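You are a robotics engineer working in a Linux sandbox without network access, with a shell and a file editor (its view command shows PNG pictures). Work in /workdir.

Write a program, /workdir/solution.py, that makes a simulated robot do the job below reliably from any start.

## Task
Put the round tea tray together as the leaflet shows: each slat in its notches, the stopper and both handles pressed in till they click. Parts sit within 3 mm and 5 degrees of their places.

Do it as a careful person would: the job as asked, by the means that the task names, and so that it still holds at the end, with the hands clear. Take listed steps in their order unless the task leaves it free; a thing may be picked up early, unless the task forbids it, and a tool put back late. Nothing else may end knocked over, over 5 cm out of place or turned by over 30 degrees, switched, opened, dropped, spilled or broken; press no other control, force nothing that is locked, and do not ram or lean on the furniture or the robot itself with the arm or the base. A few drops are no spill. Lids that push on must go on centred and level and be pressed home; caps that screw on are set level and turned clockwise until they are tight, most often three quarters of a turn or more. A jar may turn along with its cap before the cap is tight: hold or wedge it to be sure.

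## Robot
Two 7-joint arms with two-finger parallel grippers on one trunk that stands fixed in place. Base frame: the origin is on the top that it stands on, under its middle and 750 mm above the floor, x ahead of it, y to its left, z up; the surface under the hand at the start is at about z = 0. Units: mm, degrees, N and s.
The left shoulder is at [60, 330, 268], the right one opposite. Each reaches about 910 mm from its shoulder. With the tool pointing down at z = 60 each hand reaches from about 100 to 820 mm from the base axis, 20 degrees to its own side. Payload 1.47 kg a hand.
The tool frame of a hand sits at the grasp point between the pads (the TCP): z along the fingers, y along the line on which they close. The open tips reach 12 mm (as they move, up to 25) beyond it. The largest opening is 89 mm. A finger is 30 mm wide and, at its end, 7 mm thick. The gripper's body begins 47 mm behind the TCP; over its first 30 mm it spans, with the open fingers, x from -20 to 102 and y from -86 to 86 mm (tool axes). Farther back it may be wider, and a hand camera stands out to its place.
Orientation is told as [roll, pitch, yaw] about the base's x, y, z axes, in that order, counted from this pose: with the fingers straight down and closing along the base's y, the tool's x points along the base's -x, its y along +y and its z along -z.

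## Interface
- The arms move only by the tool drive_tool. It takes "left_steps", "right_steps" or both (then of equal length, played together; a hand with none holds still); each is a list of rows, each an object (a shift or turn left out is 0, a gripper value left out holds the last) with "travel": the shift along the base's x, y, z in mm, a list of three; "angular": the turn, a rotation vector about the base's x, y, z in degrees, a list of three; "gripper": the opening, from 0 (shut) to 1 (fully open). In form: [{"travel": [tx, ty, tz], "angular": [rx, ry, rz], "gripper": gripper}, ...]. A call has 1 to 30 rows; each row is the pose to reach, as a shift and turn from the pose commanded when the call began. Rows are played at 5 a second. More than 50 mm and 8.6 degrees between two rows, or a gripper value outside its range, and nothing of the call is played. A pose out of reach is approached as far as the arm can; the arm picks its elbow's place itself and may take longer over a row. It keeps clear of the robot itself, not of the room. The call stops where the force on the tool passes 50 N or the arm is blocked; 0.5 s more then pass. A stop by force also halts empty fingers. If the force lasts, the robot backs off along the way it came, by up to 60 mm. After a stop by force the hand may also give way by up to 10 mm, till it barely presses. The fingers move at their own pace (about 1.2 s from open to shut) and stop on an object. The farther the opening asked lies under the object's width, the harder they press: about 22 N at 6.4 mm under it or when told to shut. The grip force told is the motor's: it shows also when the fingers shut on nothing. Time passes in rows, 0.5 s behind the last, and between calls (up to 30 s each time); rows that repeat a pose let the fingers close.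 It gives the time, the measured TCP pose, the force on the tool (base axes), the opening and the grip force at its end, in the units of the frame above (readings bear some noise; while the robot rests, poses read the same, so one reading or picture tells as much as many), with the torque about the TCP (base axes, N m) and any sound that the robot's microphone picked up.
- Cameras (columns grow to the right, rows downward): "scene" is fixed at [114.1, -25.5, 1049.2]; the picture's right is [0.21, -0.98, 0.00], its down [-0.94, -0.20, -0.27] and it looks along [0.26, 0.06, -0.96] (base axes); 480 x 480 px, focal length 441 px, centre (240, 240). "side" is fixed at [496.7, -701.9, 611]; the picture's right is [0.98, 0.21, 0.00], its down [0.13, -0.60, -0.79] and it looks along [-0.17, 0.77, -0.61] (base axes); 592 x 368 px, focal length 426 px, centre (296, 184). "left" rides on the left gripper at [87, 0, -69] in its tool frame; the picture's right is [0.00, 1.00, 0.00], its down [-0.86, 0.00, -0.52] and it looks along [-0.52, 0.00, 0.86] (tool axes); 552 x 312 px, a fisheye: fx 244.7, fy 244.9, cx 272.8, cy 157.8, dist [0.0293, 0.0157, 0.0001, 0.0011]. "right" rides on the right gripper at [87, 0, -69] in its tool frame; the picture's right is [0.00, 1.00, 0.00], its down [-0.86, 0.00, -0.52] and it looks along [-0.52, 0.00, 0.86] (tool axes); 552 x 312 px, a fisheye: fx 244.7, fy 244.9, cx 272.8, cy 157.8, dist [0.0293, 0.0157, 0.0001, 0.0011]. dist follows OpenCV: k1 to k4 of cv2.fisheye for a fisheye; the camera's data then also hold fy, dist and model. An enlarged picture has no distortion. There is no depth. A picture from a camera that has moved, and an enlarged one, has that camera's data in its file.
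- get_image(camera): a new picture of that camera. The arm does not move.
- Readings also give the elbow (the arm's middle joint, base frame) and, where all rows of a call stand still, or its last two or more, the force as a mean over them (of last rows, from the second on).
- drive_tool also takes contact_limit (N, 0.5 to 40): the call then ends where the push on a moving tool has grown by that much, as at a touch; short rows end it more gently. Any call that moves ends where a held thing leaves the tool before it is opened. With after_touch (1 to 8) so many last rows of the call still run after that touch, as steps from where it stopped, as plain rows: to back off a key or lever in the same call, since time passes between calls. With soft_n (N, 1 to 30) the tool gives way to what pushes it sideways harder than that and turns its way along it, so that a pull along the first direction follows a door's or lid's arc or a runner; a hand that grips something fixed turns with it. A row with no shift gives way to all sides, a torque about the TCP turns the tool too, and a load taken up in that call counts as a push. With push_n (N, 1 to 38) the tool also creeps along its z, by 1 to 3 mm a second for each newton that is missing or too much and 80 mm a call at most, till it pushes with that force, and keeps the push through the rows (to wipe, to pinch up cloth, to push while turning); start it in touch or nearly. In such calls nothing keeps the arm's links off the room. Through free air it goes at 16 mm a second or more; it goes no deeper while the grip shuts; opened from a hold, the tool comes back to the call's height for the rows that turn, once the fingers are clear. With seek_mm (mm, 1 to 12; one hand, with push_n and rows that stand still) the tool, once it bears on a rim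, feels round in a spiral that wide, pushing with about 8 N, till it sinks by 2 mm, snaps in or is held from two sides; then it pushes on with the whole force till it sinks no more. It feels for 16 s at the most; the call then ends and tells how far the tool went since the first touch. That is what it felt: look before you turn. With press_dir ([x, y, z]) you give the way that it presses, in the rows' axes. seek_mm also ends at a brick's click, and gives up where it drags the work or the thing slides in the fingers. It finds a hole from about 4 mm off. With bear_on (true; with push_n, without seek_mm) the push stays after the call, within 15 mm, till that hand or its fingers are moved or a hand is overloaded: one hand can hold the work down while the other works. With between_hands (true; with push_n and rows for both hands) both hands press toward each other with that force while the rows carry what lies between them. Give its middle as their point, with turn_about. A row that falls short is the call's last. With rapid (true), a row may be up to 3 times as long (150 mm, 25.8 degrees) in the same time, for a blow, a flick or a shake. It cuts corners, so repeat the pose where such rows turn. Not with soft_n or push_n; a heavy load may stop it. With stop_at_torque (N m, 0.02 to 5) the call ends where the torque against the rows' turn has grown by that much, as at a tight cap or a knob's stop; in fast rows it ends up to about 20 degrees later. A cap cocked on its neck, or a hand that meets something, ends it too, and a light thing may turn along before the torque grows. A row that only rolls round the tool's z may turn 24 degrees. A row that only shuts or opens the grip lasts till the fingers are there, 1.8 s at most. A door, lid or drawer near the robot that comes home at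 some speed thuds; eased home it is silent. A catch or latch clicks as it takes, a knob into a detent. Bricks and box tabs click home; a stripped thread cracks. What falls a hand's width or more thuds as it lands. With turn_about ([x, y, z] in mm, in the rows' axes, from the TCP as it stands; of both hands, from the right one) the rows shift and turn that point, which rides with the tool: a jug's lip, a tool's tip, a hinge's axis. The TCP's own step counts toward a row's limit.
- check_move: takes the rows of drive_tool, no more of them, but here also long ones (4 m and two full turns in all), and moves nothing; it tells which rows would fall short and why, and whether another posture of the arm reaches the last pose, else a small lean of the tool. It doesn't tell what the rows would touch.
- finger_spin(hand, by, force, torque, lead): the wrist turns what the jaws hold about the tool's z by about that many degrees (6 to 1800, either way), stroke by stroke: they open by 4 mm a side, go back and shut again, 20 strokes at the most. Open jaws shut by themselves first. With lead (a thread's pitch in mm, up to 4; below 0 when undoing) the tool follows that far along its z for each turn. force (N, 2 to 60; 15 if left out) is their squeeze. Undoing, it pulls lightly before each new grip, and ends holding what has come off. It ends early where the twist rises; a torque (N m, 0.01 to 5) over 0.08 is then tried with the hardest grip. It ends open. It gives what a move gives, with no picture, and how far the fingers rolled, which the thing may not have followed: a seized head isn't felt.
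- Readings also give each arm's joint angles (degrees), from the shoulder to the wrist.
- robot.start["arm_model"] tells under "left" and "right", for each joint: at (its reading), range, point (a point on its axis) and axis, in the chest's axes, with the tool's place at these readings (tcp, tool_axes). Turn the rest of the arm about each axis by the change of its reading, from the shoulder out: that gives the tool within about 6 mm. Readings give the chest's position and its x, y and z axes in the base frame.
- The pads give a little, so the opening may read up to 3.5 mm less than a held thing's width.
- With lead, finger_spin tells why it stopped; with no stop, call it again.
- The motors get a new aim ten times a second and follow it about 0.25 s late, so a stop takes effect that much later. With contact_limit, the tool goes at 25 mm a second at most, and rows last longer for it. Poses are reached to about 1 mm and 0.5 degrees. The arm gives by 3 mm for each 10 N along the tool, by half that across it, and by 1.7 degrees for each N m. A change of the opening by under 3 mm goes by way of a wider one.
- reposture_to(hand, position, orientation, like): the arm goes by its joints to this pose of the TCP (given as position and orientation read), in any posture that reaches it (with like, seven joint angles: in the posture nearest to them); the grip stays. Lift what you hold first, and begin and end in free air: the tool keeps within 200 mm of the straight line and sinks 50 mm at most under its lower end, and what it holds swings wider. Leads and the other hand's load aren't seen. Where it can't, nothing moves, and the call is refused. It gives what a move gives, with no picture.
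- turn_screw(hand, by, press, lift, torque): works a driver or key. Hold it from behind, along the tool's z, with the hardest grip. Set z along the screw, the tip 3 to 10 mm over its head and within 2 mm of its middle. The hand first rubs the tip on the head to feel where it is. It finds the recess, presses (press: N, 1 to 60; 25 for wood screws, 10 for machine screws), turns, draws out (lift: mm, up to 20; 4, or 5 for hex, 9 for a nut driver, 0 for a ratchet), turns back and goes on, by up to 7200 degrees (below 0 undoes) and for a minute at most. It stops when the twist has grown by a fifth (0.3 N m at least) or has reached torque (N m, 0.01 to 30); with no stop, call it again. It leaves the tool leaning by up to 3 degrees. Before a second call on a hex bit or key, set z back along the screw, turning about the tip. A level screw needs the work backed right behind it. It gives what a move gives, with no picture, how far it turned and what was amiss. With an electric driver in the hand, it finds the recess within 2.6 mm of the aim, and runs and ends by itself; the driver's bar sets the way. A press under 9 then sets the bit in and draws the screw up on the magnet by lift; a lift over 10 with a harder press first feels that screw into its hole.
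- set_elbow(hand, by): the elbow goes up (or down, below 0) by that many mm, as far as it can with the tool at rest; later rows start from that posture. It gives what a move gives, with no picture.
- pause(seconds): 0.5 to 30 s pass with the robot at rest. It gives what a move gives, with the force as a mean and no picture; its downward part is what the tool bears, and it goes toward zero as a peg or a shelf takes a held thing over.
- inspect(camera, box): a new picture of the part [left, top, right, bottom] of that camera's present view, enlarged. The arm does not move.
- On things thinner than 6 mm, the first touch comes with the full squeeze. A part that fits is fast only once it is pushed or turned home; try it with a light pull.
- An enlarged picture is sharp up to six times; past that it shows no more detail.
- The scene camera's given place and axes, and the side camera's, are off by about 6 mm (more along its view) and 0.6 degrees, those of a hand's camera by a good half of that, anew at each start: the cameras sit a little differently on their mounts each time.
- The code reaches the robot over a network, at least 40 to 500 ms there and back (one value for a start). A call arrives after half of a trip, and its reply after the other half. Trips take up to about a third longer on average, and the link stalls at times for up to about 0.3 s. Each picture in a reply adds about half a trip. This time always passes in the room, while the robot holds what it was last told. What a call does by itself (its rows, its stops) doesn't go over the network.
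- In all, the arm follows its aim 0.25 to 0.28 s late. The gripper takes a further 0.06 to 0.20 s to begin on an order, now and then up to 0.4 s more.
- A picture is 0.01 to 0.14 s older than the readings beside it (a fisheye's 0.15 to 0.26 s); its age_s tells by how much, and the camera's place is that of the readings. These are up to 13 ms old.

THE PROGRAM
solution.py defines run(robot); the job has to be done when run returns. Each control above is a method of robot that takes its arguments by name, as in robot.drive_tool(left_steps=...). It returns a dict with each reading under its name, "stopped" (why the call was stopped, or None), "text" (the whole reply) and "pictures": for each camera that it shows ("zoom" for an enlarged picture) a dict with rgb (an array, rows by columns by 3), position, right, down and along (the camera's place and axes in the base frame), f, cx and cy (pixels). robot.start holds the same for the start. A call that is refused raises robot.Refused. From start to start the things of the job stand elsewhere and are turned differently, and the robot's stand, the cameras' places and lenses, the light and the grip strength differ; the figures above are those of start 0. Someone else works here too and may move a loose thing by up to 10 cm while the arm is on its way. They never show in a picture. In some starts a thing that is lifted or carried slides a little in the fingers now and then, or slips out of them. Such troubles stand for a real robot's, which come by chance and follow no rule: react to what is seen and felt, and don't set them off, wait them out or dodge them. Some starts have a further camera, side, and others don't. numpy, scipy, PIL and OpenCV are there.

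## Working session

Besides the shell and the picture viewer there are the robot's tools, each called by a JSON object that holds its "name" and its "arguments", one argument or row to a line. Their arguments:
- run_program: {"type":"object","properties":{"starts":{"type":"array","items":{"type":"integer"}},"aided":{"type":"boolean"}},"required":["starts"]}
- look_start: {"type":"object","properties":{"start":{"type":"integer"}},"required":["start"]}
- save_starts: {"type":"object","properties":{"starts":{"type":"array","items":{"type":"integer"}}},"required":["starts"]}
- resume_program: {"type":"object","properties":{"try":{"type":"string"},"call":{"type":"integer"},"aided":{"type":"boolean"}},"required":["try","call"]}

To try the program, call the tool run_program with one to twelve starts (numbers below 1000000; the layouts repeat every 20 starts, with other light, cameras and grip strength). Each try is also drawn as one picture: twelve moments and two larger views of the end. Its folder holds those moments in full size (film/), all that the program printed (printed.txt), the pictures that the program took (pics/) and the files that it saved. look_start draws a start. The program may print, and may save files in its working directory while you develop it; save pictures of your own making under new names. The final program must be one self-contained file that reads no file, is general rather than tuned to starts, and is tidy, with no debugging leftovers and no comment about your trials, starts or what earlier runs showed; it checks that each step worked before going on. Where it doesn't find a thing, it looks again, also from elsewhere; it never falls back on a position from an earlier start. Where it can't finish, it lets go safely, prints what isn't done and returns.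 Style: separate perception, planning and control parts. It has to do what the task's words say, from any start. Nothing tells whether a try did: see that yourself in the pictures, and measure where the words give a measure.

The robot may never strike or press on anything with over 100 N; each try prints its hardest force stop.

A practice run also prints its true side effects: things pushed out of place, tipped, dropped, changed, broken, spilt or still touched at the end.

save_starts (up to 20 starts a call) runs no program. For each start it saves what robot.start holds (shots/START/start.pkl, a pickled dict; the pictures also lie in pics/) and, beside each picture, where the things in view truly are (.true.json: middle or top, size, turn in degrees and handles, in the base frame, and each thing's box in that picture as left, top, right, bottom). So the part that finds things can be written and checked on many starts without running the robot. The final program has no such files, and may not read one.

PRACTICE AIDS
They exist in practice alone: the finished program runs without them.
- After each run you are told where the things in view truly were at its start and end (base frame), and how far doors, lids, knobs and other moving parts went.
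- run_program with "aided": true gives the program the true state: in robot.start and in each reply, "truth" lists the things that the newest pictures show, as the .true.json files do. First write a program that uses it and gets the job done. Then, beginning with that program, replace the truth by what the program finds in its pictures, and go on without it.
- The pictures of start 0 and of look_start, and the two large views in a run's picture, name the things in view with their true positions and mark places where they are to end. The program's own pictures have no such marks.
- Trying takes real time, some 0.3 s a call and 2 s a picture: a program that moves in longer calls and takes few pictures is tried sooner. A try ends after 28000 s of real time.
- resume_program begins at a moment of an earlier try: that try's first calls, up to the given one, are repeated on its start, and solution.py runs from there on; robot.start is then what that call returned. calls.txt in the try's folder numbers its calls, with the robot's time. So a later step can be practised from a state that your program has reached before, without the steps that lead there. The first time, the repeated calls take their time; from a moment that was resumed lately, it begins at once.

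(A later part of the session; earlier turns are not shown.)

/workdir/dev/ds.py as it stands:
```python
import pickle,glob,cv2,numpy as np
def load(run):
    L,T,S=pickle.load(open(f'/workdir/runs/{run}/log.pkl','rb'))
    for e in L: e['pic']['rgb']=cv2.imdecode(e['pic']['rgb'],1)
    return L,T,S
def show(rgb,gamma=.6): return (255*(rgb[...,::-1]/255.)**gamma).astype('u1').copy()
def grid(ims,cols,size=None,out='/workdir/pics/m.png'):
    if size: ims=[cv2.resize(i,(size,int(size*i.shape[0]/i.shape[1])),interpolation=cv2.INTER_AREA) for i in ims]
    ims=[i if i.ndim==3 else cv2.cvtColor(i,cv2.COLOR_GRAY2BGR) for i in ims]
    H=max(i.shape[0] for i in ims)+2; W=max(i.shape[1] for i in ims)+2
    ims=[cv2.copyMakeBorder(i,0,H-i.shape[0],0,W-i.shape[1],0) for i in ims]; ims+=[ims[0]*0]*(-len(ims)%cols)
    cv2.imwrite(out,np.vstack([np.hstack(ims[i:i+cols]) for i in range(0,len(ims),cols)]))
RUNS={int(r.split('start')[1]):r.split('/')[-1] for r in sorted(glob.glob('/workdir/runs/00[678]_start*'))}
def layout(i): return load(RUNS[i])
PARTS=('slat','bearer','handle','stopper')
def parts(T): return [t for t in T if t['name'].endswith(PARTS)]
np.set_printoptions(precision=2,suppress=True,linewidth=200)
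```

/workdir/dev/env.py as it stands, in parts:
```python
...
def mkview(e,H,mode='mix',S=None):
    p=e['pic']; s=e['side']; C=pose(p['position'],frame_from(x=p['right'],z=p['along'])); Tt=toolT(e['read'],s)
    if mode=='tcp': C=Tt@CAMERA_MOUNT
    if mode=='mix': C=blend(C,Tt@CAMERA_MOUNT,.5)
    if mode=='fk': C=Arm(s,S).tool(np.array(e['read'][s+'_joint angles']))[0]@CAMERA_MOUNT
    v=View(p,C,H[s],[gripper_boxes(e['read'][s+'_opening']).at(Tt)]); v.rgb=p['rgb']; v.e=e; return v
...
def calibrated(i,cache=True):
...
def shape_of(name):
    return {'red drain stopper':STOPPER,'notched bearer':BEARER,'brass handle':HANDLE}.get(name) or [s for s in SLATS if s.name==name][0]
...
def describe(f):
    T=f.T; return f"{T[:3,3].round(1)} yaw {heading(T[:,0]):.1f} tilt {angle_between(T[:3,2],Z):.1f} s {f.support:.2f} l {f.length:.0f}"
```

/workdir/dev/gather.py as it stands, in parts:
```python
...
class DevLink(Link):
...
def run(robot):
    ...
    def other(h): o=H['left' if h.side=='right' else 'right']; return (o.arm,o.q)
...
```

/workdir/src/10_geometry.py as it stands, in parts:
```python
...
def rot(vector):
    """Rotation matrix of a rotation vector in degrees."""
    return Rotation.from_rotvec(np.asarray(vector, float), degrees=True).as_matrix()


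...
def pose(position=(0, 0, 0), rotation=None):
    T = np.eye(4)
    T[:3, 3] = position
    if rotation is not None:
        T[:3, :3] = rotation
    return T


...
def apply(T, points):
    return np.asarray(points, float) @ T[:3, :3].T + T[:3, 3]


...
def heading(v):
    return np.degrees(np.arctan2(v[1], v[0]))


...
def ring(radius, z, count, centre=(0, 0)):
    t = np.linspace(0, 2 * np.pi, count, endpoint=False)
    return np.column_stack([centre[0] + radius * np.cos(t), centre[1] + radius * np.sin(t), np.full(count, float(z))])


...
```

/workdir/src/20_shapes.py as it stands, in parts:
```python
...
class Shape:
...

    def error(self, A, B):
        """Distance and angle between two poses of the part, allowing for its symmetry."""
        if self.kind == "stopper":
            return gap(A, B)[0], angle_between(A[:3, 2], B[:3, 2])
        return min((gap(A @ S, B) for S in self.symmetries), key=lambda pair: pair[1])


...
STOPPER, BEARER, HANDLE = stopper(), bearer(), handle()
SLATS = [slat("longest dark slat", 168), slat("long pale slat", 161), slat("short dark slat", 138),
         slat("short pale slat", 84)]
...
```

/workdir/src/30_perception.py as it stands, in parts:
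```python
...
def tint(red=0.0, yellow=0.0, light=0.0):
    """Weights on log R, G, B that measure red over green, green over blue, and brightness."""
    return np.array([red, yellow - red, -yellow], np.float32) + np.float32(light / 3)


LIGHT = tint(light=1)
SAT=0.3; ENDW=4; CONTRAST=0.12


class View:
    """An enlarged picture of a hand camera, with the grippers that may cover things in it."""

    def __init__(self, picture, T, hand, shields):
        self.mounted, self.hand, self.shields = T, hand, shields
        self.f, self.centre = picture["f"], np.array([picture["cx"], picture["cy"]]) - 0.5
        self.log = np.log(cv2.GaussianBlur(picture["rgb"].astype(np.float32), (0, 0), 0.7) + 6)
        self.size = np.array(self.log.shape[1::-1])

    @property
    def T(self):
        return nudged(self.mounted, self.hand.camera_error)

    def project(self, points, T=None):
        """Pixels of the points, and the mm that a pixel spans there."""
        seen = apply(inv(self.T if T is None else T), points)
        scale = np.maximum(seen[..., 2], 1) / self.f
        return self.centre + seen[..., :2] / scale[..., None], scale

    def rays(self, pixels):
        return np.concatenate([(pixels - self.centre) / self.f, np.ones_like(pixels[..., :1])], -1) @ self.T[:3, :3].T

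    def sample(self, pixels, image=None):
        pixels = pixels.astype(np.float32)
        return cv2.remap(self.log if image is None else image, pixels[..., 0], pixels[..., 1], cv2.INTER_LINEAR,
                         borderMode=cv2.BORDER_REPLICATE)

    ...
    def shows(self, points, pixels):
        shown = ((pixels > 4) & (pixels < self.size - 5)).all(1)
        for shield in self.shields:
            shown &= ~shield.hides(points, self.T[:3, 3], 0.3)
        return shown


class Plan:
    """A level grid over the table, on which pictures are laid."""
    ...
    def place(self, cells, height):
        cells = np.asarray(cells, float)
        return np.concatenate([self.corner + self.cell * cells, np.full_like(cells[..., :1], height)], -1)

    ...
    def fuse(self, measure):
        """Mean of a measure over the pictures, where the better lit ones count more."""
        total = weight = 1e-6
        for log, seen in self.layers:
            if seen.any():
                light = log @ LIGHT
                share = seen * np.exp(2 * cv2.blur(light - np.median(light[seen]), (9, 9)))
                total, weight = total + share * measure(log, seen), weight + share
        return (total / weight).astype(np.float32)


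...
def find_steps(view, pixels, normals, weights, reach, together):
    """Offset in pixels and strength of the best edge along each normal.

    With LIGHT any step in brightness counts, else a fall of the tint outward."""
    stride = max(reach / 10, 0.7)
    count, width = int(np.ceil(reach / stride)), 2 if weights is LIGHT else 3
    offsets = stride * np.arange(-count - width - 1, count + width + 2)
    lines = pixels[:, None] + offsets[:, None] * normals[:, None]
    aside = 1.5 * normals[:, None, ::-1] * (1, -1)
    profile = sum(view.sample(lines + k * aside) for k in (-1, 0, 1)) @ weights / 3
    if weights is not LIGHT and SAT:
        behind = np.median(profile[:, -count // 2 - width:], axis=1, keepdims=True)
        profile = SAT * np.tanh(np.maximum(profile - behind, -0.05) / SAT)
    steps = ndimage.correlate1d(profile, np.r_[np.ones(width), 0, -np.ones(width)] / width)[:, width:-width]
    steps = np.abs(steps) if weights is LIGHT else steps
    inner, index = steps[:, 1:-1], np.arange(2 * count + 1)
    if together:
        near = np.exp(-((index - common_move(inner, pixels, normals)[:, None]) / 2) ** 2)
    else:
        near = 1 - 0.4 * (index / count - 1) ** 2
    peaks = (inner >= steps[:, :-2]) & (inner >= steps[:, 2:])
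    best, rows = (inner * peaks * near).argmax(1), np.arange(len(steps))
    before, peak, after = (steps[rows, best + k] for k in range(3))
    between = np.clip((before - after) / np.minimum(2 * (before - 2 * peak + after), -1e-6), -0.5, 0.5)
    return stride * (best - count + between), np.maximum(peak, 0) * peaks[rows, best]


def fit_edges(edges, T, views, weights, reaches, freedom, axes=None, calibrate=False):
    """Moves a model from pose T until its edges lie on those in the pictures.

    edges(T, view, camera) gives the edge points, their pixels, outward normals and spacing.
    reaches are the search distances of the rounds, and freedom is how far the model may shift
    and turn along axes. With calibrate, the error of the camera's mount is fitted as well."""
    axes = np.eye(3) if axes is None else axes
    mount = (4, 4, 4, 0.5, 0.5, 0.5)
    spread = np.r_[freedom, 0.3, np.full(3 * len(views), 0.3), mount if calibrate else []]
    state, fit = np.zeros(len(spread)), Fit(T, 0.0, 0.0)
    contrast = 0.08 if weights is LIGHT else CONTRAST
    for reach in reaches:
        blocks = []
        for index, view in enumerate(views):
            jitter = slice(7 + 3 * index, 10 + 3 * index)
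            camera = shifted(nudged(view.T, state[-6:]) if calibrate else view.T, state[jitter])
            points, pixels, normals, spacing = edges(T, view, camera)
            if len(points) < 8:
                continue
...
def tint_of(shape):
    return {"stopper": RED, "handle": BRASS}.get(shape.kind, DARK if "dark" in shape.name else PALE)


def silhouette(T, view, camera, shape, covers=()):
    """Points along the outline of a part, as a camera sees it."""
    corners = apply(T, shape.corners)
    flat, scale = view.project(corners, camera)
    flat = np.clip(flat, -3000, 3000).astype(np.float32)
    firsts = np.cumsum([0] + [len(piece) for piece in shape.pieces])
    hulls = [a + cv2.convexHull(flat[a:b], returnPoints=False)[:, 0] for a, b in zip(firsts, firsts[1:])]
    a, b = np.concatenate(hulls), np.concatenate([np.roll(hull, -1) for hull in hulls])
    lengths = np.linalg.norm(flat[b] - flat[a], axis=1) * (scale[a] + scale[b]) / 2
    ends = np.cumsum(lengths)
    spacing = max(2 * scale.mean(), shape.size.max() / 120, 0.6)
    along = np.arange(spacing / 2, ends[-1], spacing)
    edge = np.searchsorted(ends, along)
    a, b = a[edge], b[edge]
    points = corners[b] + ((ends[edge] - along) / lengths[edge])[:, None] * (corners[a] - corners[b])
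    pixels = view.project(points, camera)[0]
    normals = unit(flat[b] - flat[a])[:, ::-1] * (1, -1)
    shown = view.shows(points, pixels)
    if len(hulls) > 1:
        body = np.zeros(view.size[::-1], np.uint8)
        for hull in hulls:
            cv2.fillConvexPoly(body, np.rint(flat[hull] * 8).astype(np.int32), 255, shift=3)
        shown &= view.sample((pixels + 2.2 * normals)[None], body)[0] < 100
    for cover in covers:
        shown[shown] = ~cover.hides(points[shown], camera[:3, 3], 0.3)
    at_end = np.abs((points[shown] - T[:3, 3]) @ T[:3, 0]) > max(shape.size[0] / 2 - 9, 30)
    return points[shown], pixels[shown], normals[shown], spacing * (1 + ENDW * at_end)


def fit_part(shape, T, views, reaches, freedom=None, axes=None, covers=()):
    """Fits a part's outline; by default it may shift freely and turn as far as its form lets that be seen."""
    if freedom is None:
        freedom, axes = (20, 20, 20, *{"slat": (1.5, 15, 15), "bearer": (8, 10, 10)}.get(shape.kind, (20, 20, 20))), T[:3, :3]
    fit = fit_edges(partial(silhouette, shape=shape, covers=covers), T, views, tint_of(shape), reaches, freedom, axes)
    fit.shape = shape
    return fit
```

View /workdir/pics/m.png

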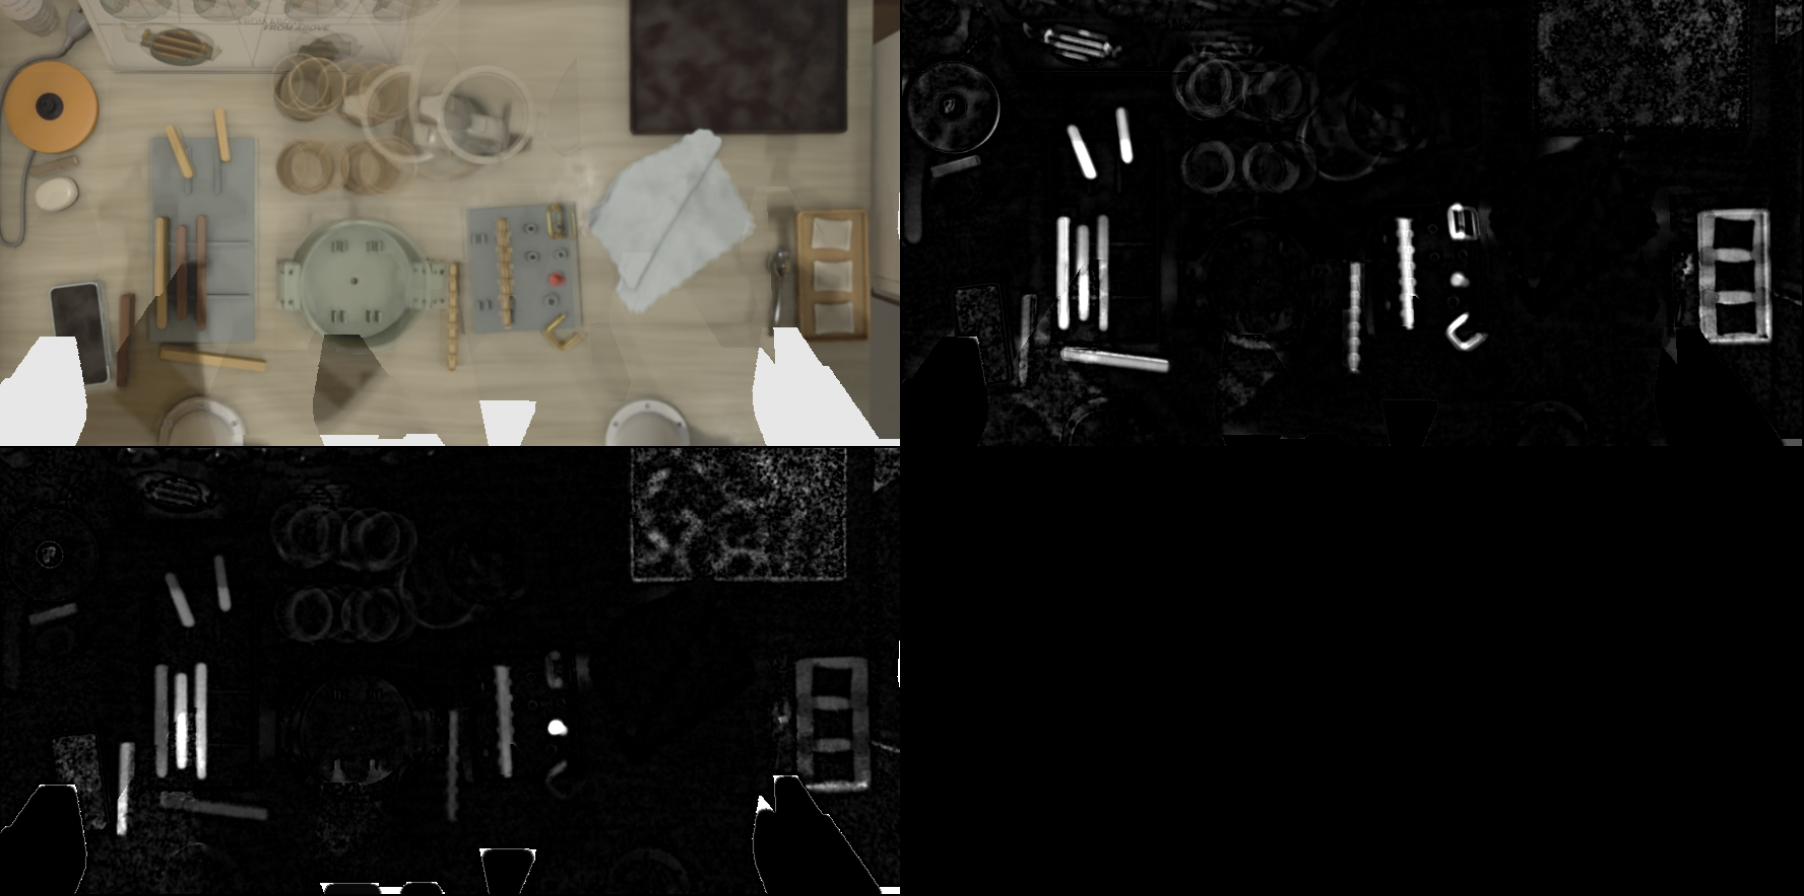

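```bash
cd /workdir/dev; cat > t_col.py <<'E'
from env import *
R={}
for i in range(20):
    L,T,S,H,tub=calibrated(i)
    V=[mkview(e,H) for e in L if e['tag']=='survey' and e['k']==0]
    for t in parts(T):
        sh=shape_of(t['name'])
        if sh.kind not in('slat','bearer'): continue
        P=np.array(t['centre'])+np.linspace(-.4,.4,20)[:,None]*sh.size[0]*(rot(t['yaw']*Z)@X)
        for tag,VV in (('survey',V),('close',[mkview(e,H) for e in L if e['tag']=='part' and e['truth']['centre']==t['centre']])):
          C=[]
          for v in VV:
            px=v.project(P)[0]; ok=v.shows(P,px)
            if ok.sum()>10:
                c=np.median(v.sample(px[ok][None])[0],0); m=np.median(v.log[::8,::8].reshape(-1,3),0)
                C.append([c[0]-c[1],c[1]-c[2],(c-m)[0]-(c-m)[1],(c-m)[1]-(c-m)[2],(c-m).mean()])
          if C: R.setdefault((tag,'dark' if 'dark' in sh.name else sh.kind),[]).append(np.median(C,0))
for k,r in sorted(R.items()):
    r=np.array(r); print(k,len(r)); r=np.c_[r,r[:,0]-.6*r[:,1],r[:,2]-.6*r[:,3]]; print(np.percentile(r,[0,5,50,95,100],axis=0))
E
python t_col.py
```

```text
('close', 'bearer') 40
[[ 0.27  0.62  0.19  0.3  -0.96 -0.3  -0.15]
 [ 0.28  0.64  0.23  0.38 -0.94 -0.22 -0.12]
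 [ 0.38  0.9   0.31  0.63 -0.72 -0.16 -0.06]
 [ 0.45  1.05  0.38  0.76 -0.12 -0.09  0.01]
 [ 0.47  1.11  0.41  0.82  0.05 -0.06  0.03]]
('close', 'dark') 60
[[ 0.32  0.45  0.15 -0.11 -1.55  0.05  0.1 ]
 [ 0.41  0.48  0.24  0.04 -1.33  0.07  0.13]
 [ 0.54  0.63  0.38  0.31 -1.01  0.15  0.21]
 [ 0.65  0.69  0.48  0.41 -0.43  0.29  0.31]
 [ 0.67  0.71  0.54  0.45 -0.17  0.36  0.33]]
('close', 'slat') 78
[[ 0.19  0.59  0.02  0.06 -0.63 -0.25 -0.19]
 [ 0.27  0.65  0.1   0.27 -0.55 -0.19 -0.15]
 [ 0.37  0.82  0.17  0.4   0.   -0.12 -0.06]
 [ 0.46  1.    0.29  0.58  0.24 -0.07  0.02]
 [ 0.48  1.06  0.33  0.63  1.02 -0.06  0.06]]
('survey', 'bearer') 40
[[ 0.22  0.55  0.14  0.23 -0.52 -0.16 -0.1 ]
 [ 0.24  0.55  0.14  0.25 -0.32 -0.15 -0.06]
 [ 0.3   0.65  0.16  0.33 -0.09 -0.08 -0.03]
 [ 0.37  0.76  0.21  0.43  0.22 -0.06  0.01]
 [ 0.37  0.77  0.24  0.47  0.28 -0.04  0.01]]
('survey', 'dark') 60
[[ 0.26  0.34  0.08 -0.19 -1.45  0.04  0.14]
 [ 0.33  0.35  0.12 -0.14 -1.33  0.08  0.15]
 [ 0.4   0.46  0.19  0.05 -0.15  0.13  0.18]
 [ 0.61  0.62  0.44  0.21  0.11  0.28  0.28]
 [ 0.69  0.68  0.45  0.27  0.12  0.32  0.34]]
('survey', 'slat') 80
[[ 0.19  0.54 -0.01  0.05 -0.65 -0.19 -0.13]
 [ 0.24  0.57  0.04  0.08 -0.39 -0.16 -0.09]
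 [ 0.31  0.64  0.1   0.22  0.44 -0.08 -0.03]
 [ 0.41  0.9   0.18  0.49  0.66 -0.04  0.02]
 [ 0.48  1.11  0.25  0.63  0.7  -0.02  0.03]]
```

```bash
cd /workdir; python - <<'E'
import re
p='src/30_perception.py'; s=open(p).read()
s=s.replace("SAT=0.3; ENDW=4; CONTRAST=0.12\n","")
s=s.replace("if weights is not LIGHT and SAT:","if weights is not LIGHT:")
s=s.replace("profile = SAT * np.tanh(np.maximum(profile - behind, -0.05) / SAT)","profile = 0.3 * np.tanh(np.maximum(profile - behind, -0.05) / 0.3)")
s=s.replace("else CONTRAST","else 0.12").replace("ENDW * at_end","4 * at_end")
s+='''

def colour_agrees(fit, views):
    """Whether a fitted part has the colour of its kind: red, dark wood, or yellowish."""
    points, shades = apply(fit.T, fit.shape.outline), []
    for view in views:
        pixels = view.project(points)[0]
        pixels = pixels[view.shows(points, pixels)]
        if len(pixels) > 5:
            colour = np.median(view.sample(pixels[None])[0], 0) - np.median(view.log[::8, ::8], (0, 1)) / 2
            shades += [colour @ tint(1, -0.6)] * len(pixels)
    low, high = {"stopper": (0.45, 9), "slat": (0.045, 0.6) if "dark" in fit.shape.name else (-9, 0.045)}.get(
        fit.shape.kind, (-9, 0.07))
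    return bool(shades) and low < np.median(shades) < high


def best_views(views, point, count):
    """The pictures that show a point best, from different sides."""
    chosen = []
    around = point + np.vstack([ring(50, 0, 6), ring(12, 0, 6)])
    shown = {view: view.shows(around, view.project(around)[0]).mean() for view in views}
    for view in sorted(views, key=lambda view: np.linalg.norm(view.T[:3, 3] - point) / (shown[view] + 1e-3)):
        if shown[view] > 0.4 and all(np.linalg.norm(view.T[:3, 3] - other.T[:3, 3]) > 45 for other in chosen):
            chosen.append(view)
    return chosen[:count]


def best_fit(shape, guesses, views, reaches, keep=3, **options):
    """The best fit from several guesses, of which the poor ones are dropped early."""
    early = sorted((fit_part(shape, T, views, reaches[:2], **options) for T in guesses), key=lambda fit: -fit.support)
    return max((fit_part(shape, fit.T, views, reaches[2:], **options) for fit in early[:keep]), key=lambda fit: fit.support)


def likely_places(shape, plan, mark, count):
    """Position and heading at the peaks of the match between a part's top view and a map of its tint."""
    size = int(shape.size.max() / 2 / plan.cell) + 7
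    long = shape.kind in ("slat", "bearer")
    turns = np.arange(0, 180, 4 if long else 180)
    matches = []
    for turn in turns:
        cells = np.stack(np.indices((2 * size + 1,) * 2), -1) * plan.cell - size * plan.cell
        along, across = np.abs(np.moveaxis(cells @ rot(turn * Z)[:2, :2], -1, 0))
        if long:
            beyond = along - shape.size[0] / 2
            body, ends = (beyond < 0) & (across < 6), (beyond > 3) & (beyond < 16) & (across < 6)
            sides = (beyond < 0) & (across > 11) & (across < 16)
            kernel = body / body.sum() - 0.3 * ends / ends.sum() - 0.4 * sides / sides.sum()
        else:
            body = np.hypot(along, across) < shape.size.max() / 2
            kernel = body / body.sum()
        matches.append(cv2.filter2D(mark, -1, np.float32(kernel), borderType=cv2.BORDER_CONSTANT))
    match, turn = np.max(matches, 0), turns[np.argmax(matches, 0)]
    peaks = np.argwhere((match == ndimage.maximum_filter(match, 7)) & (match > 0.12))
    peaks = peaks[np.argsort(-match[tuple(peaks.T)])[:count]]
    return [(plan.place(peak, 16), turn[tuple(peak)]) for peak in peaks]


def spot_parts(views, wanted, barred):
    """Rough fits of the wanted parts; barred tells for points whether no part is sought there."""
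    plan = Plan(views, 17, cell=2.5)
    disc = cv2.getStructuringElement(cv2.MORPH_ELLIPSE, (17, 17))

    def narrow(weights, full, log, seen):
        value = cv2.GaussianBlur(log @ weights, (0, 0), 0.6)
        return np.tanh(np.maximum(value - cv2.dilate(cv2.erode(np.where(seen, value, 9), disc), disc) - 0.04, 0) / full)

    free, found = ~barred(plan.points), []
    for kinds in (("slat", "bearer"), ("stopper",), ("handle",)):
        options = []
        for shape in {shape for shape in wanted if shape.kind in kinds}:
            mark = plan.fuse(partial(narrow, tint_of(shape), 0.6 if shape is STOPPER else 0.2)) * free
            for position, turn in likely_places(shape, plan, mark, 12 if len(kinds) > 1 else 5):
                near = best_views(views, position, 3)
                fit = best_fit(shape, shape.lying_at(position, turn), near, (12, 7, 4, 3, 2.5))
                if fit.support > 0.4 and -4 < fit.T[2, 3] < 45 and colour_agrees(fit, near):
                    options.append(fit)
        for fit in sorted(options, key=lambda fit: -fit.merit):
            spare = wanted.count(fit.shape) > sum(other.shape is fit.shape for other in found)
            if spare and all(overlap(fit, other) < 0.3 for other in found):
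                found.append(fit)
                free &= cKDTree(fit.cloud[:, :2]).query(plan.points[..., :2], distance_upper_bound=9)[0] > 9
    return found


def overlap(fit, other):
    """Share of one part that lies where the other does, seen from above."""
    distances = cKDTree(apply(other.T, other.shape.outline)[:, :2]).query(apply(fit.T, fit.shape.outline)[:, :2])[0]
    return np.mean(distances < 4)
'''
s=s.replace('''    @property
    def merit(self):''','''    @property
    def cloud(self):
        return apply(self.T, self.shape.skin)

    @property
    def merit(self):''')
open(p,'w').write(s)
p='src/20_shapes.py'; s=open(p).read()
s=s.replace('''    def error(self, A, B):''','''    def lying_at(self, position, turn):
        """The ways in which the part may rest at a place; turn is the heading of a long part."""
        ways = {"slat": [(turn, 0), (turn, 90)],
                "bearer": [(turn, roll) for roll in (0, 90, -90, 180)],
                "handle": [(yaw, roll) for yaw in range(0, 360, 30) for roll in (0, 90) if roll or yaw < 180],
                "stopper": [(0, 0), (0, 180)] + [(yaw, roll) for yaw in range(0, 360, 45) for roll in (40, 100)]}
        return [pose(position, rot(yaw * Z) @ rot(roll * X)) for yaw, roll in ways[self.kind]]

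    def error(self, A, B):''')
open(p,'w').write(s)
E
cd dev; cat > t_det.py <<'E'
from env import *
WANT=[STOPPER,BEARER,BEARER,SLATS[0]]+2*SLATS[1:]+[HANDLE,HANDLE]
for i in map(int,sys.argv[1:]):
    L,T,S,H,tub=calibrated(i)
    V=[mkview(e,H) for e in L if e['tag']=='survey' and e['k']==0]
    t0=time.time()
    F=spot_parts(V,WANT,lambda p:(np.linalg.norm(p[...,:2]-tub[:2,3],axis=-1)<90))
    out=[]; used=set(); E=[]
    for t in parts(T):
        c=[f for f in F if f.shape is shape_of(t['name']) and np.linalg.norm(f.T[:3,3]-t['centre'])<14]
        if not c: out.append(f"\n   MISS {t['name']} {t['centre']} {t['tilt']}"); continue
        f=c[0]; used.add(id(f)); E.append((np.linalg.norm(f.T[:2,3]-t['centre'][:2]),abs(f.T[2,3]-t['centre'][2]),f.support))
    for f in F:
        if id(f) not in used: out.append(f"\n   EXTRA {f.shape.name} {describe(f)}")
    E=np.array(E); print(i,len(F),'max err',E.max(0)[:2],'min support %.2f'%E[:,2].min(),'%.1fs'%(time.time()-t0),*out,flush=True)
E
(timeout 570 python t_det.py $(seq 0 9) > /tmp/a.txt 2>&1 &  timeout 570 python t_det.py $(seq 10 19) > /tmp/b.txt 2>&1; wait); cat /tmp/a.txt /tmp/b.txt
```

```text
0 8 max err [2.4  5.07] min support 0.78 22.8s 
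   MISS notched bearer [287.0, -140.0, 12.0] 0 
   MISS brass handle [487.0, -295.0, 22.0] 0 
   MISS brass handle [198.0, -299.0, 22.0] 0 
   MISS red drain stopper [338.0, -294.0, 19.0] 0
1 8 max err [1.41 4.34] min support 0.71 20.0s 
   MISS notched bearer [416.0, -227.0, 12.0] 0 
   MISS brass handle [342.0, -248.0, 31.0] 0 
   MISS brass handle [196.0, -355.0, 22.0] 0 
   MISS red drain stopper [167.0, -209.0, 9.0] 100
2 7 max err [1.99 4.91] min support 0.68 20.0s 
   MISS short dark slat [315.0, 396.0, 17.0] 0 
   MISS short pale slat [561.0, 205.0, 7.0] 0 
   MISS brass handle [209.0, -243.0, 11.0] 82 
   MISS brass handle [343.0, -294.0, 14.0] 68 
   MISS red drain stopper [257.0, -298.0, 19.0] 0
3 8 max err [2.55 5.53] min support 0.69 18.0s 
   MISS longest dark slat [484.0, 262.0, 7.0] 0 
   MISS brass handle [300.0, -241.0, 31.0] 0 
   MISS brass handle [318.0, -272.0, 30.0] 0 
   MISS red drain stopper [151.0, -248.0, 11.0] 0
4 9 max err [2.44 7.78] min support 0.67 17.2s 
   MISS brass handle [517.0, -307.0, 22.0] 0 
   MISS brass handle [205.0, -362.0, 22.0] 0 
   MISS red drain stopper [280.0, -304.0, 19.0] 0
5 9 max err [4.66 5.61] min support 0.57 17.0s 
   MISS brass handle [225.0, -260.0, 10.0] 86 
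   MISS brass handle [181.0, -311.0, 22.0] 0 
   MISS red drain stopper [323.0, -281.0, 11.0] 180
6 8 max err [1.9  2.25] min support 0.77 17.4s 
   MISS notched bearer [207.0, -239.0, 12.0] 0 
   MISS brass handle [407.0, -73.0, 22.0] 0 
   MISS brass handle [455.0, -187.0, 22.0] 0 
   MISS red drain stopper [222.0, -161.0, 19.0] 0
7 8 max err [1.42 2.96] min support 0.75 16.9s 
   MISS notched bearer [250.0, -41.0, 12.0] 0 
   MISS brass handle [222.0, -205.0, 9.0] 92 
   MISS brass handle [391.0, -194.0, 30.0] 0 
   MISS red drain stopper [305.0, -194.0, 19.0] 0
8 7 max err [1.59 2.49] min support 0.59 20.5s 
   MISS short dark slat [317.0, 201.0, 20.0] 0 
   MISS short pale slat [466.0, 326.0, 7.0] 0 
   MISS brass handle [223.0, -242.0, 11.0] 81 
   MISS brass handle [501.0, -306.0, 22.0] 0 
   MISS red drain stopper [389.0, -341.0, 11.0] 180
9 9 max err [3.76 4.87] min support 0.73 11.5s 
   MISS brass handle [389.0, -327.0, 30.0] 0 
   MISS brass handle [512.0, -332.0, 22.0] 0 
   MISS red drain stopper [385.0, -256.0, 19.0] 0
10 9 max err [2.39 2.57] min support 0.69 20.6s 
   MISS brass handle [320.0, -258.0, 30.0] 0 
   MISS brass handle [518.0, -293.0, 22.0] 0 
   MISS red drain stopper [197.0, -306.0, 11.0] 0
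11 9 max err [2.4  3.57] min support 0.68 19.2s 
   MISS brass handle [220.0, -391.0, 22.0] 0 
   MISS brass handle [450.0, -260.0, 22.0] 0 
   MISS red drain stopper [334.0, -342.0, 9.0] 100
12 6 max err [4.63 9.26] min support 0.65 16.7s 
   MISS long pale slat [266.0, 214.0, 20.0] 0 
   MISS short dark slat [321.0, 399.0, 17.0] 0 
   MISS short dark slat [267.0, 309.0, 20.0] 0 
   MISS short pale slat [510.0, 231.0, 7.0] 0 
   MISS short pale slat [444.0, 372.0, 7.0] 0 
   MISS notched bearer [247.0, -109.0, 20.0] 0 
   MISS brass handle [352.0, -198.0, 10.0] 91 
   MISS brass handle [154.0, -309.0, 22.0] 0 
   MISS red drain stopper [157.0, -239.0, 19.0] 0 
   EXTRA short dark slat [259.3 308.2   2.5] yaw -0.2 tilt 3.9 s 0.93 l 473 
   EXTRA long pale slat [ 245.7 -110.1   18.5] yaw 1.0 tilt 1.4 s 0.85 l 472 
   EXTRA bearer [264.2 213.   19.2] yaw 167.8 tilt 4.4 s 0.63 l 710
13 9 max err [5.1  7.51] min support 0.58 15.1s 
   MISS long pale slat [327.0, 299.0, 7.0] 90 
   MISS notched bearer [213.0, -186.0, 9.0] 100 
   MISS brass handle [422.0, -336.0, 22.0] 0 
   MISS brass handle [328.0, -359.0, 27.0] 12 
   MISS red drain stopper [285.0, -285.0, 19.0] 0 
   EXTRA bearer [326.1 299.4   2.8] yaw 3.4 tilt 171.8 s 0.72 l 747 
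   EXTRA long pale slat [ 211.6 -191.2   10. ] yaw 165.7 tilt 90.0 s 0.60 l 514
14 8 max err [1.02 2.04] min support 0.65 21.4s 
   MISS longest dark slat [477.0, 283.0, 7.0] 0 
   MISS brass handle [272.0, -271.0, 22.0] 0 
   MISS brass handle [194.0, -254.0, 13.0] 79 
   MISS red drain stopper [354.0, -244.0, 11.0] 36
15 7 max err [3.44 6.43] min support 0.64 13.7s 
   MISS long pale slat [221.0, 290.0, 13.0] 175 
   MISS short dark slat [375.0, 301.0, 18.0] 5 
   MISS short pale slat [446.0, 268.0, 14.0] 10 
   MISS brass handle [302.0, -279.0, 30.0] 0 
   MISS brass handle [184.0, -276.0, 10.0] 96 
   MISS red drain stopper [435.0, -321.0, 11.0] 0 
   EXTRA short pale slat [205.3 318.2  30. ] yaw 122.1 tilt 1.4 s 0.71 l 436
16 8 max err [1.13 2.83] min support 0.69 14.8s 
   MISS long pale slat [221.0, 227.0, 20.0] 4 
   MISS short dark slat [467.0, 207.0, 15.0] 0 
   MISS notched bearer [278.0, -196.0, 20.0] 0 
   MISS brass handle [360.0, -291.0, 16.0] 90 
   MISS brass handle [455.0, -291.0, 22.0] 0 
   MISS red drain stopper [301.0, -345.0, 11.0] 0 
   EXTRA long pale slat [ 278.4 -194.8   20.5] yaw 6.2 tilt 2.6 s 0.74 l 603 
   EXTRA bearer [219.8 227.4  21. ] yaw 169.3 tilt 174.2 s 0.54 l 662
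17 7 max err [2.36 3.72] min support 0.62 14.5s 
   MISS long pale slat [265.0, 65.0, 7.0] 90 
   MISS short dark slat [543.0, 243.0, 7.0] 90 
   MISS brass handle [236.0, -291.0, 30.0] 0 
   MISS brass handle [420.0, -337.0, 10.0] 107 
   MISS red drain stopper [219.0, -408.0, 11.0] 0
18 9 max err [4.14 3.15] min support 0.67 17.1s 
   MISS brass handle [363.0, -211.0, 22.0] 0 
   MISS brass handle [254.0, -328.0, 30.0] 0 
   MISS red drain stopper [406.0, -330.0, 11.0] 0
19 8 max err [5.19 8.25] min support 0.58 18.3s 
   MISS short dark slat [232.0, 322.0, 16.0] 2 
   MISS brass handle [233.0, -245.0, 30.0] 0 
   MISS brass handle [396.0, -333.0, 10.0] 103 
   MISS red drain stopper [258.0, -191.0, 18.0] 40
```

```bash
cd /workdir/dev; cat > t_det1.py <<'E'
from env import *
i=int(sys.argv[1]); L,T,S,H,tub=calibrated(i)
V=[mkview(e,H) for e in L if e['tag']=='survey' and e['k']==0]
plan = Plan(V, 17, cell=2.5)
disc = cv2.getStructuringElement(cv2.MORPH_ELLIPSE, (17, 17))
def narrow(weights, full, log, seen):
    value = cv2.GaussianBlur(log @ weights, (0, 0), 0.6)
    return np.tanh(np.maximum(value - cv2.dilate(cv2.erode(np.where(seen, value, 9), disc), disc) - 0.04, 0) / full)
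ims=[]
for sh in (SLATS[2],SLATS[3],HANDLE,STOPPER):
    mark = plan.fuse(partial(narrow, tint_of(sh), 0.6 if sh is STOPPER else 0.2))
    im=cv2.cvtColor((mark*255).clip(0,255).astype('u1'),cv2.COLOR_GRAY2BGR); im=cv2.resize(im,None,fx=1.7,fy=1.7)
    for p,turn in likely_places(sh,plan,mark,12):
        c=plan.cells(p)*1.7; cv2.circle(im,(int(c[1]),int(c[0])),4,(0,0,255),-1)
    ims.append(im[::-1,::-1])
    for t in parts(T):
        if shape_of(t['name']) is sh:
            near=best_views(V,np.array(t['centre'],float),3); f=best_fit(sh,sh.lying_at(np.r_[t['centre'][:2],16],t['yaw']),near,(12,7,4,3,2.5))
            print(t['name'],t['centre'],len(near),describe(f),colour_agrees(f,near))
grid(ims,2)
E
python t_det1.py 12
```

```text
short dark slat [321.0, 399.0, 17.0] 3 [318.  400.6   6.1] yaw -146.5 tilt 2.8 s 0.47 l 491 True
short dark slat [267.0, 309.0, 20.0] 2 [259.3 308.2   2.5] yaw -0.2 tilt 3.9 s 0.93 l 473 True
short pale slat [510.0, 231.0, 7.0] 3 [511.2 229.9   5.4] yaw 163.8 tilt 0.6 s 0.75 l 438 True
short pale slat [444.0, 372.0, 7.0] 3 [445.7 371.5   3.8] yaw 179.6 tilt 2.0 s 0.66 l 428 True
brass handle [352.0, -198.0, 10.0] 3 [ 352.6 -198.9    9.1] yaw 14.6 tilt 83.7 s 0.68 l 285 True
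brass handle [154.0, -309.0, 22.0] 2 [ 152.4 -309.7   19.4] yaw 138.6 tilt 1.7 s 0.68 l 219 True
red drain stopper [157.0, -239.0, 19.0] 3 [ 158.2 -240.    18.6] yaw -39.8 tilt 8.1 s 0.86 l 76 True
```

View /workdir/pics/m.png

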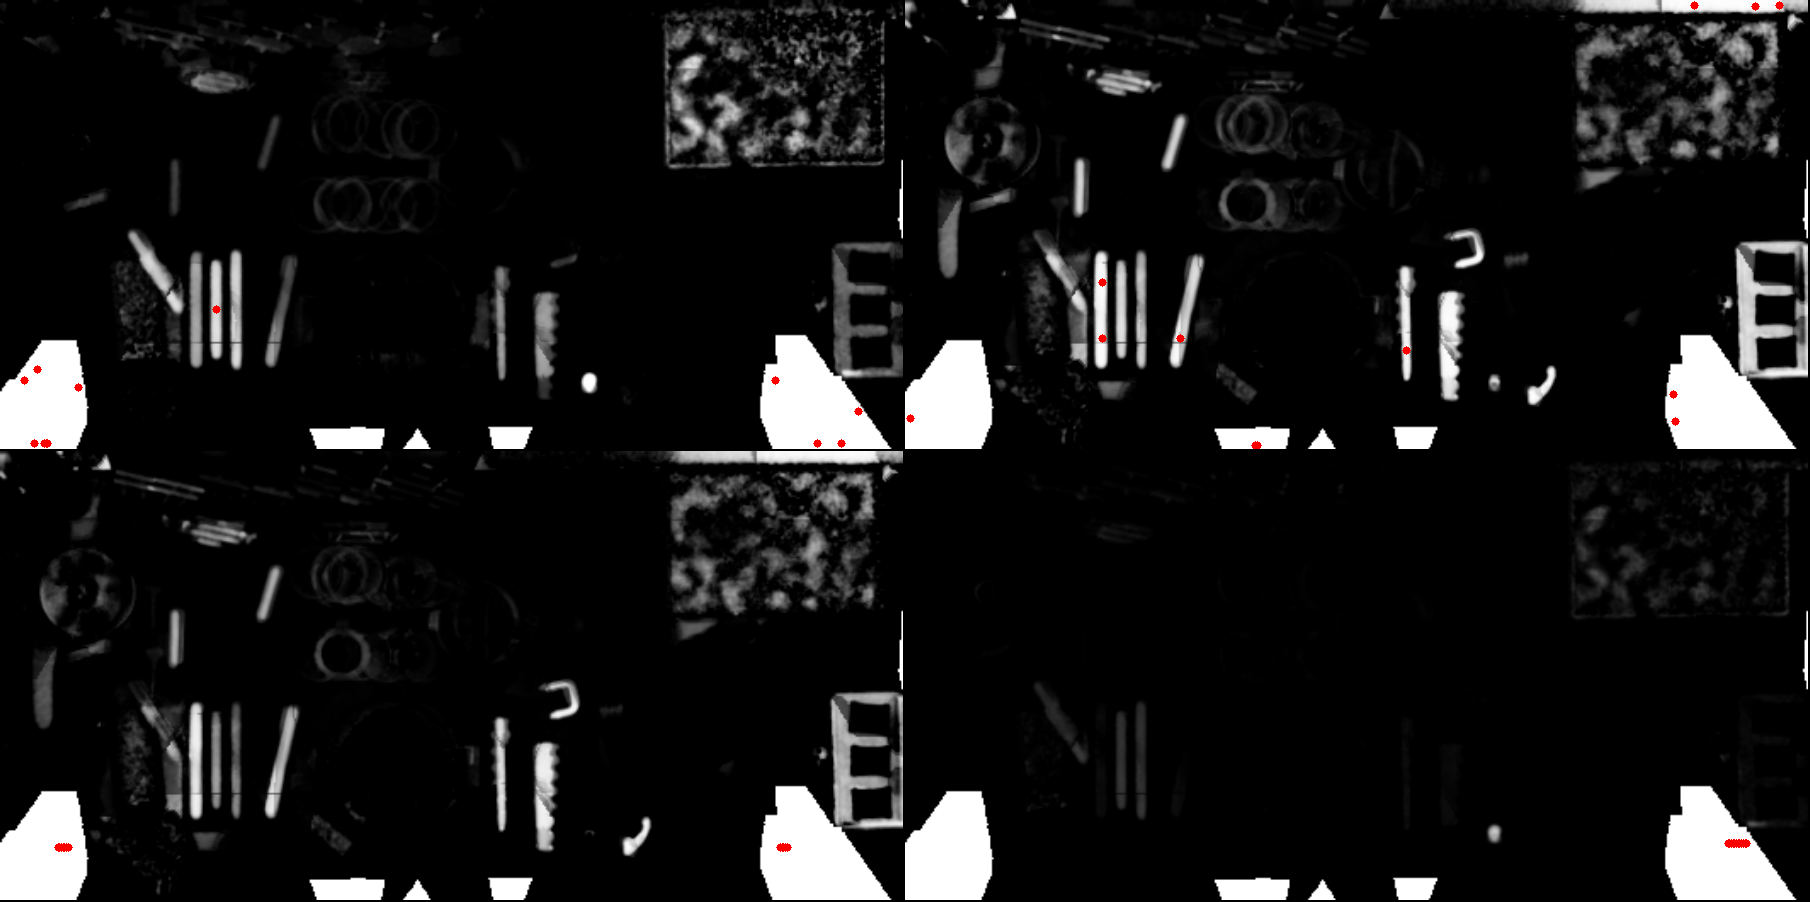

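```bash
cd /workdir; python - <<'E'
p='src/30_perception.py'; s=open(p).read()
s=s.replace("        total = weight = 1e-6\n","        total, weight = 0.0, 1e-6\n")
old=s[s.index("def fit_part("):s.index("def colour_agrees")]
new='''def fit_part(shape, T, views, reaches, rise=20.0, freedom=None, axes=None, covers=()):
    """Fits a part's outline. Unless a freedom is given, it may slide over the table, move up or down
    by about rise, and turn as far as its form lets that be seen."""
    if freedom is None:
        freedom = (20, 20, rise, *{"slat": (1.5, 10, 15), "bearer": (8, 8, 10)}.get(shape.kind, (20, 20, 20)))
        axes = rot(heading(T[:, 0]) * Z)
    fit = fit_edges(partial(silhouette, shape=shape, covers=covers), T, views, tint_of(shape), reaches, freedom, axes)
    fit.shape = shape
    return fit


'''
s=s.replace(old,new)
old=s[s.index("    free, found = ~barred"):s.index("def overlap(")]
new='''    def rank(shape):
        return ("stopper", "handle").index(shape.kind) + 2 if shape.size[0] < 60 else shape.size[0] < 100

    free, found = ~barred(plan.points), []
    for _, alike in itertools.groupby(sorted(dict.fromkeys(wanted), key=rank), rank):
        options = []
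        for shape in alike:
            mark = plan.fuse(partial(narrow, tint_of(shape), 0.6 if shape is STOPPER else 0.2)) * free
            for position, turn in likely_places(shape, plan, mark, 2 if shape is STOPPER else 8):
                near = best_views(views, position, 3)
                fit = best_fit(shape, shape.lying_at(position, turn), near, (12, 7, 4, 3, 2.5), rise=2.5)
                if fit.support > 0.4 and -4 < fit.T[2, 3] < 45 and colour_agrees(fit, near):
                    options.append(fit)
        for fit in sorted(options, key=lambda fit: -fit.support - fit.shape.size[0] / 1000):
            spare = wanted.count(fit.shape) > sum(other.shape is fit.shape for other in found)
            if spare and all(overlap(fit, other) < 0.3 for other in found):
                found.append(fit)
                free &= cKDTree(fit.cloud[:, :2]).query(plan.points[..., :2], distance_upper_bound=9)[0] > 9
    return found


'''
s=s.replace(old,new)
open(p,'w').write(s)
E
cd dev; sed -i 's/lambda p:(np.linalg.norm(p\[...,:2\]-tub\[:2,3\],axis=-1)<90)/lambda p:(np.linalg.norm(p[...,:2]-tub[:2,3],axis=-1)<90)|(np.linalg.norm(p[...,:2]-tub[:2,3],axis=-1)>560)|(p[...,0]>tub[0,3]+325)/' t_det.py
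(timeout 570 python t_det.py $(seq 0 9) > /tmp/a.txt 2>&1 &  timeout 570 python t_det.py $(seq 10 19) > /tmp/b.txt 2>&1; wait); cat /tmp/a.txt /tmp/b.txt
```

```text
0 11 max err [1.06 4.78] min support 0.69 36.0s 
   MISS long pale slat [251.0, 391.0, 17.0] 0 
   MISS notched bearer [287.0, -140.0, 12.0] 0 
   MISS notched bearer [302.0, -206.0, 20.0] 0 
   EXTRA long pale slat [ 302.6 -206.4   20.8] yaw -0.0 tilt 0.6 s 0.84 l 587 
   EXTRA bearer [251.2 391.2  20.4] yaw 132.0 tilt 21.6 s 0.58 l 805
1 11 max err [3.18 5.73] min support 0.70 35.2s 
   MISS notched bearer [416.0, -227.0, 12.0] 0
2 12 max err [3.93 5.63] min support 0.53 30.7s
3 10 max err [3.71 4.14] min support 0.65 32.8s 
   MISS longest dark slat [484.0, 262.0, 7.0] 0 
   MISS long pale slat [267.0, 172.0, 20.0] 0 
   MISS notched bearer [259.0, -200.0, 20.0] 0 
   MISS brass handle [318.0, -272.0, 30.0] 0 
   EXTRA long pale slat [ 259.8 -201.    20.4] yaw 1.7 tilt 1.3 s 0.79 l 592 
   EXTRA bearer [266.1 170.8  16.9] yaw -0.1 tilt 177.4 s 0.60 l 738
4 12 max err [2.07 4.44] min support 0.66 31.0s
5 12 max err [4.8  4.37] min support 0.57 66.3s 
   MISS long pale slat [267.0, 338.0, 20.0] 0 
   MISS notched bearer [230.0, -116.0, 20.0] 0 
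   EXTRA long pale slat [ 228.6 -117.1   17.1] yaw 9.6 tilt 1.4 s 0.88 l 470 
   EXTRA bearer [267.8 338.1  17.4] yaw 0.4 tilt 154.8 s 0.60 l 655
6 12 max err [2.7  2.32] min support 0.69 55.0s
7 12 max err [2.51 5.86] min support 0.63 56.1s
8 12 max err [1.74 4.24] min support 0.59 59.6s
9 12 max err [3.   6.28] min support 0.66 59.2s
10 12 max err [2.37 2.93] min support 0.62 32.3s
11 12 max err [2.35 6.36] min support 0.68 31.8s 
   MISS long pale slat [232.0, 360.0, 17.0] 0 
   MISS notched bearer [281.0, -203.0, 20.0] 0 
   EXTRA long pale slat [ 281.7 -202.5   21.1] yaw 175.9 tilt 2.3 s 0.80 l 569 
   EXTRA bearer [232.6 361.6  14.9] yaw 51.5 tilt 174.8 s 0.53 l 784
12 12 max err [3.66 6.01] min support 0.47 28.9s 
   MISS long pale slat [266.0, 214.0, 20.0] 0 
   MISS notched bearer [247.0, -109.0, 20.0] 0 
   EXTRA long pale slat [ 245.7 -110.1   18.4] yaw 1.1 tilt 1.4 s 0.84 l 465 
   EXTRA bearer [264.2 213.   19.2] yaw 167.9 tilt 4.5 s 0.63 l 698
13 12 max err [3.85 5.15] min support 0.57 33.9s
14 11 max err [1.79 2.01] min support 0.65 35.3s 
   MISS longest dark slat [477.0, 283.0, 7.0] 0
15 12 max err [3.47 5.82] min support 0.57 60.7s
16 12 max err [1.38 6.14] min support 0.69 47.8s 
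   MISS long pale slat [242.0, 403.0, 17.0] 0 
   MISS notched bearer [278.0, -196.0, 20.0] 0 
   EXTRA long pale slat [ 278.4 -194.8   20.4] yaw 6.2 tilt 2.6 s 0.74 l 603 
   EXTRA bearer [240.  401.4  16. ] yaw 110.0 tilt 20.7 s 0.53 l 798
17 12 max err [2.87 8.45] min support 0.63 63.8s
18 12 max err [ 4.1  12.53] min support 0.59 58.5s 
   MISS long pale slat [267.0, 122.0, 20.0] 0 
   MISS notched bearer [243.0, -244.0, 20.0] 0 
   EXTRA long pale slat [ 242.3 -245.9   18.1] yaw 0.9 tilt 1.4 s 0.79 l 499 
   EXTRA bearer [267.  119.3  17.5] yaw 0.5 tilt 174.2 s 0.53 l 642
19 12 max err [3.15 8.31] min support 0.54 64.7s
```

```bash
cd /workdir/dev; sed -i 's/for sh in (SLATS\[2\],SLATS\[3\],HANDLE,STOPPER)/for sh in (SLATS[0],BEARER,HANDLE,SLATS[3])/; s/(12,7,4,3,2.5))/(12,7,4,3,2.5),rise=2.5)/' t_det1.py; python t_det1.py 3; cat > /tmp/prof.py <<'E'
import cProfile,pstats,sys
sys.argv=['x','7']; sys.path.insert(0,'/workdir/dev')
cProfile.run(open('/workdir/dev/t_det.py').read(),'/tmp/p')
pstats.Stats('/tmp/p').sort_stats('tottime').print_stats(14)
E
python /tmp/prof.py | cut -c1-150
```

```text
longest dark slat [484.0, 262.0, 7.0] 3 [484.4 262.2   6.8] yaw 86.7 tilt 0.9 s 0.79 l 600 True
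notched bearer [258.0, -164.0, 20.0] 3 [ 258.1 -165.1   19.8] yaw 1.3 tilt 3.6 s 0.69 l 714 True
notched bearer [259.0, -200.0, 20.0] 3 [ 261.  -201.5   23.7] yaw 1.3 tilt 2.0 s 0.71 l 791 True
brass handle [300.0, -241.0, 31.0] 3 [ 299.2 -241.1   27. ] yaw 1.4 tilt 1.2 s 0.65 l 262 True
brass handle [318.0, -272.0, 30.0] 3 [ 318.9 -272.5   28.8] yaw 2.9 tilt 1.5 s 0.76 l 256 True
short pale slat [417.0, 191.0, 18.0] 3 [417.1 190.9  19.9] yaw -147.8 tilt 4.0 s 0.93 l 408 True
short pale slat [403.0, 296.0, 15.0] 3 [403.3 296.3  17.2] yaw 179.0 tilt 3.5 s 0.88 l 423 True
7 12 max err [2.51 5.86] min support 0.63 29.8s
Tue Dec 22 00:50:04 2026    /tmp/p

         2760238 function calls (2719936 primitive calls) in 33.282 seconds

   Ordered by: internal time
   List reduced from 2398 to 14 due to restriction <14>

   ncalls  tottime  percall  cumtime  percall filename:lineno(function)
     1340    7.994    0.006   11.987    0.009 30_perception:141(common_move)
      227    3.538    0.016    3.538    0.016 {filter2D}
    50182    2.058    0.000    2.058    0.000 {method 'reduce' of 'numpy.ufunc' objects}
    46575    1.232    0.000    1.232    0.000 {method 'astype' of 'numpy.ndarray' objects}
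     2291    1.175    0.001    5.151    0.002 30_perception:291(silhouette)
     2291    1.041    0.000   15.348    0.007 30_perception:155(find_steps)
      352    0.986    0.003   23.491    0.067 30_perception:182(fit_edges)
       64    0.796    0.012    0.796    0.012 {imdecode}
     8368    0.657    0.000    0.657    0.000 {remap}
        1    0.598    0.598   29.848   29.848 30_perception:386(spot_parts)
     2681    0.545    0.000    1.485    0.001 10_geometry:109(hides)
     9360    0.472    0.000    0.483    0.000 10_geometry:14(rot)
```

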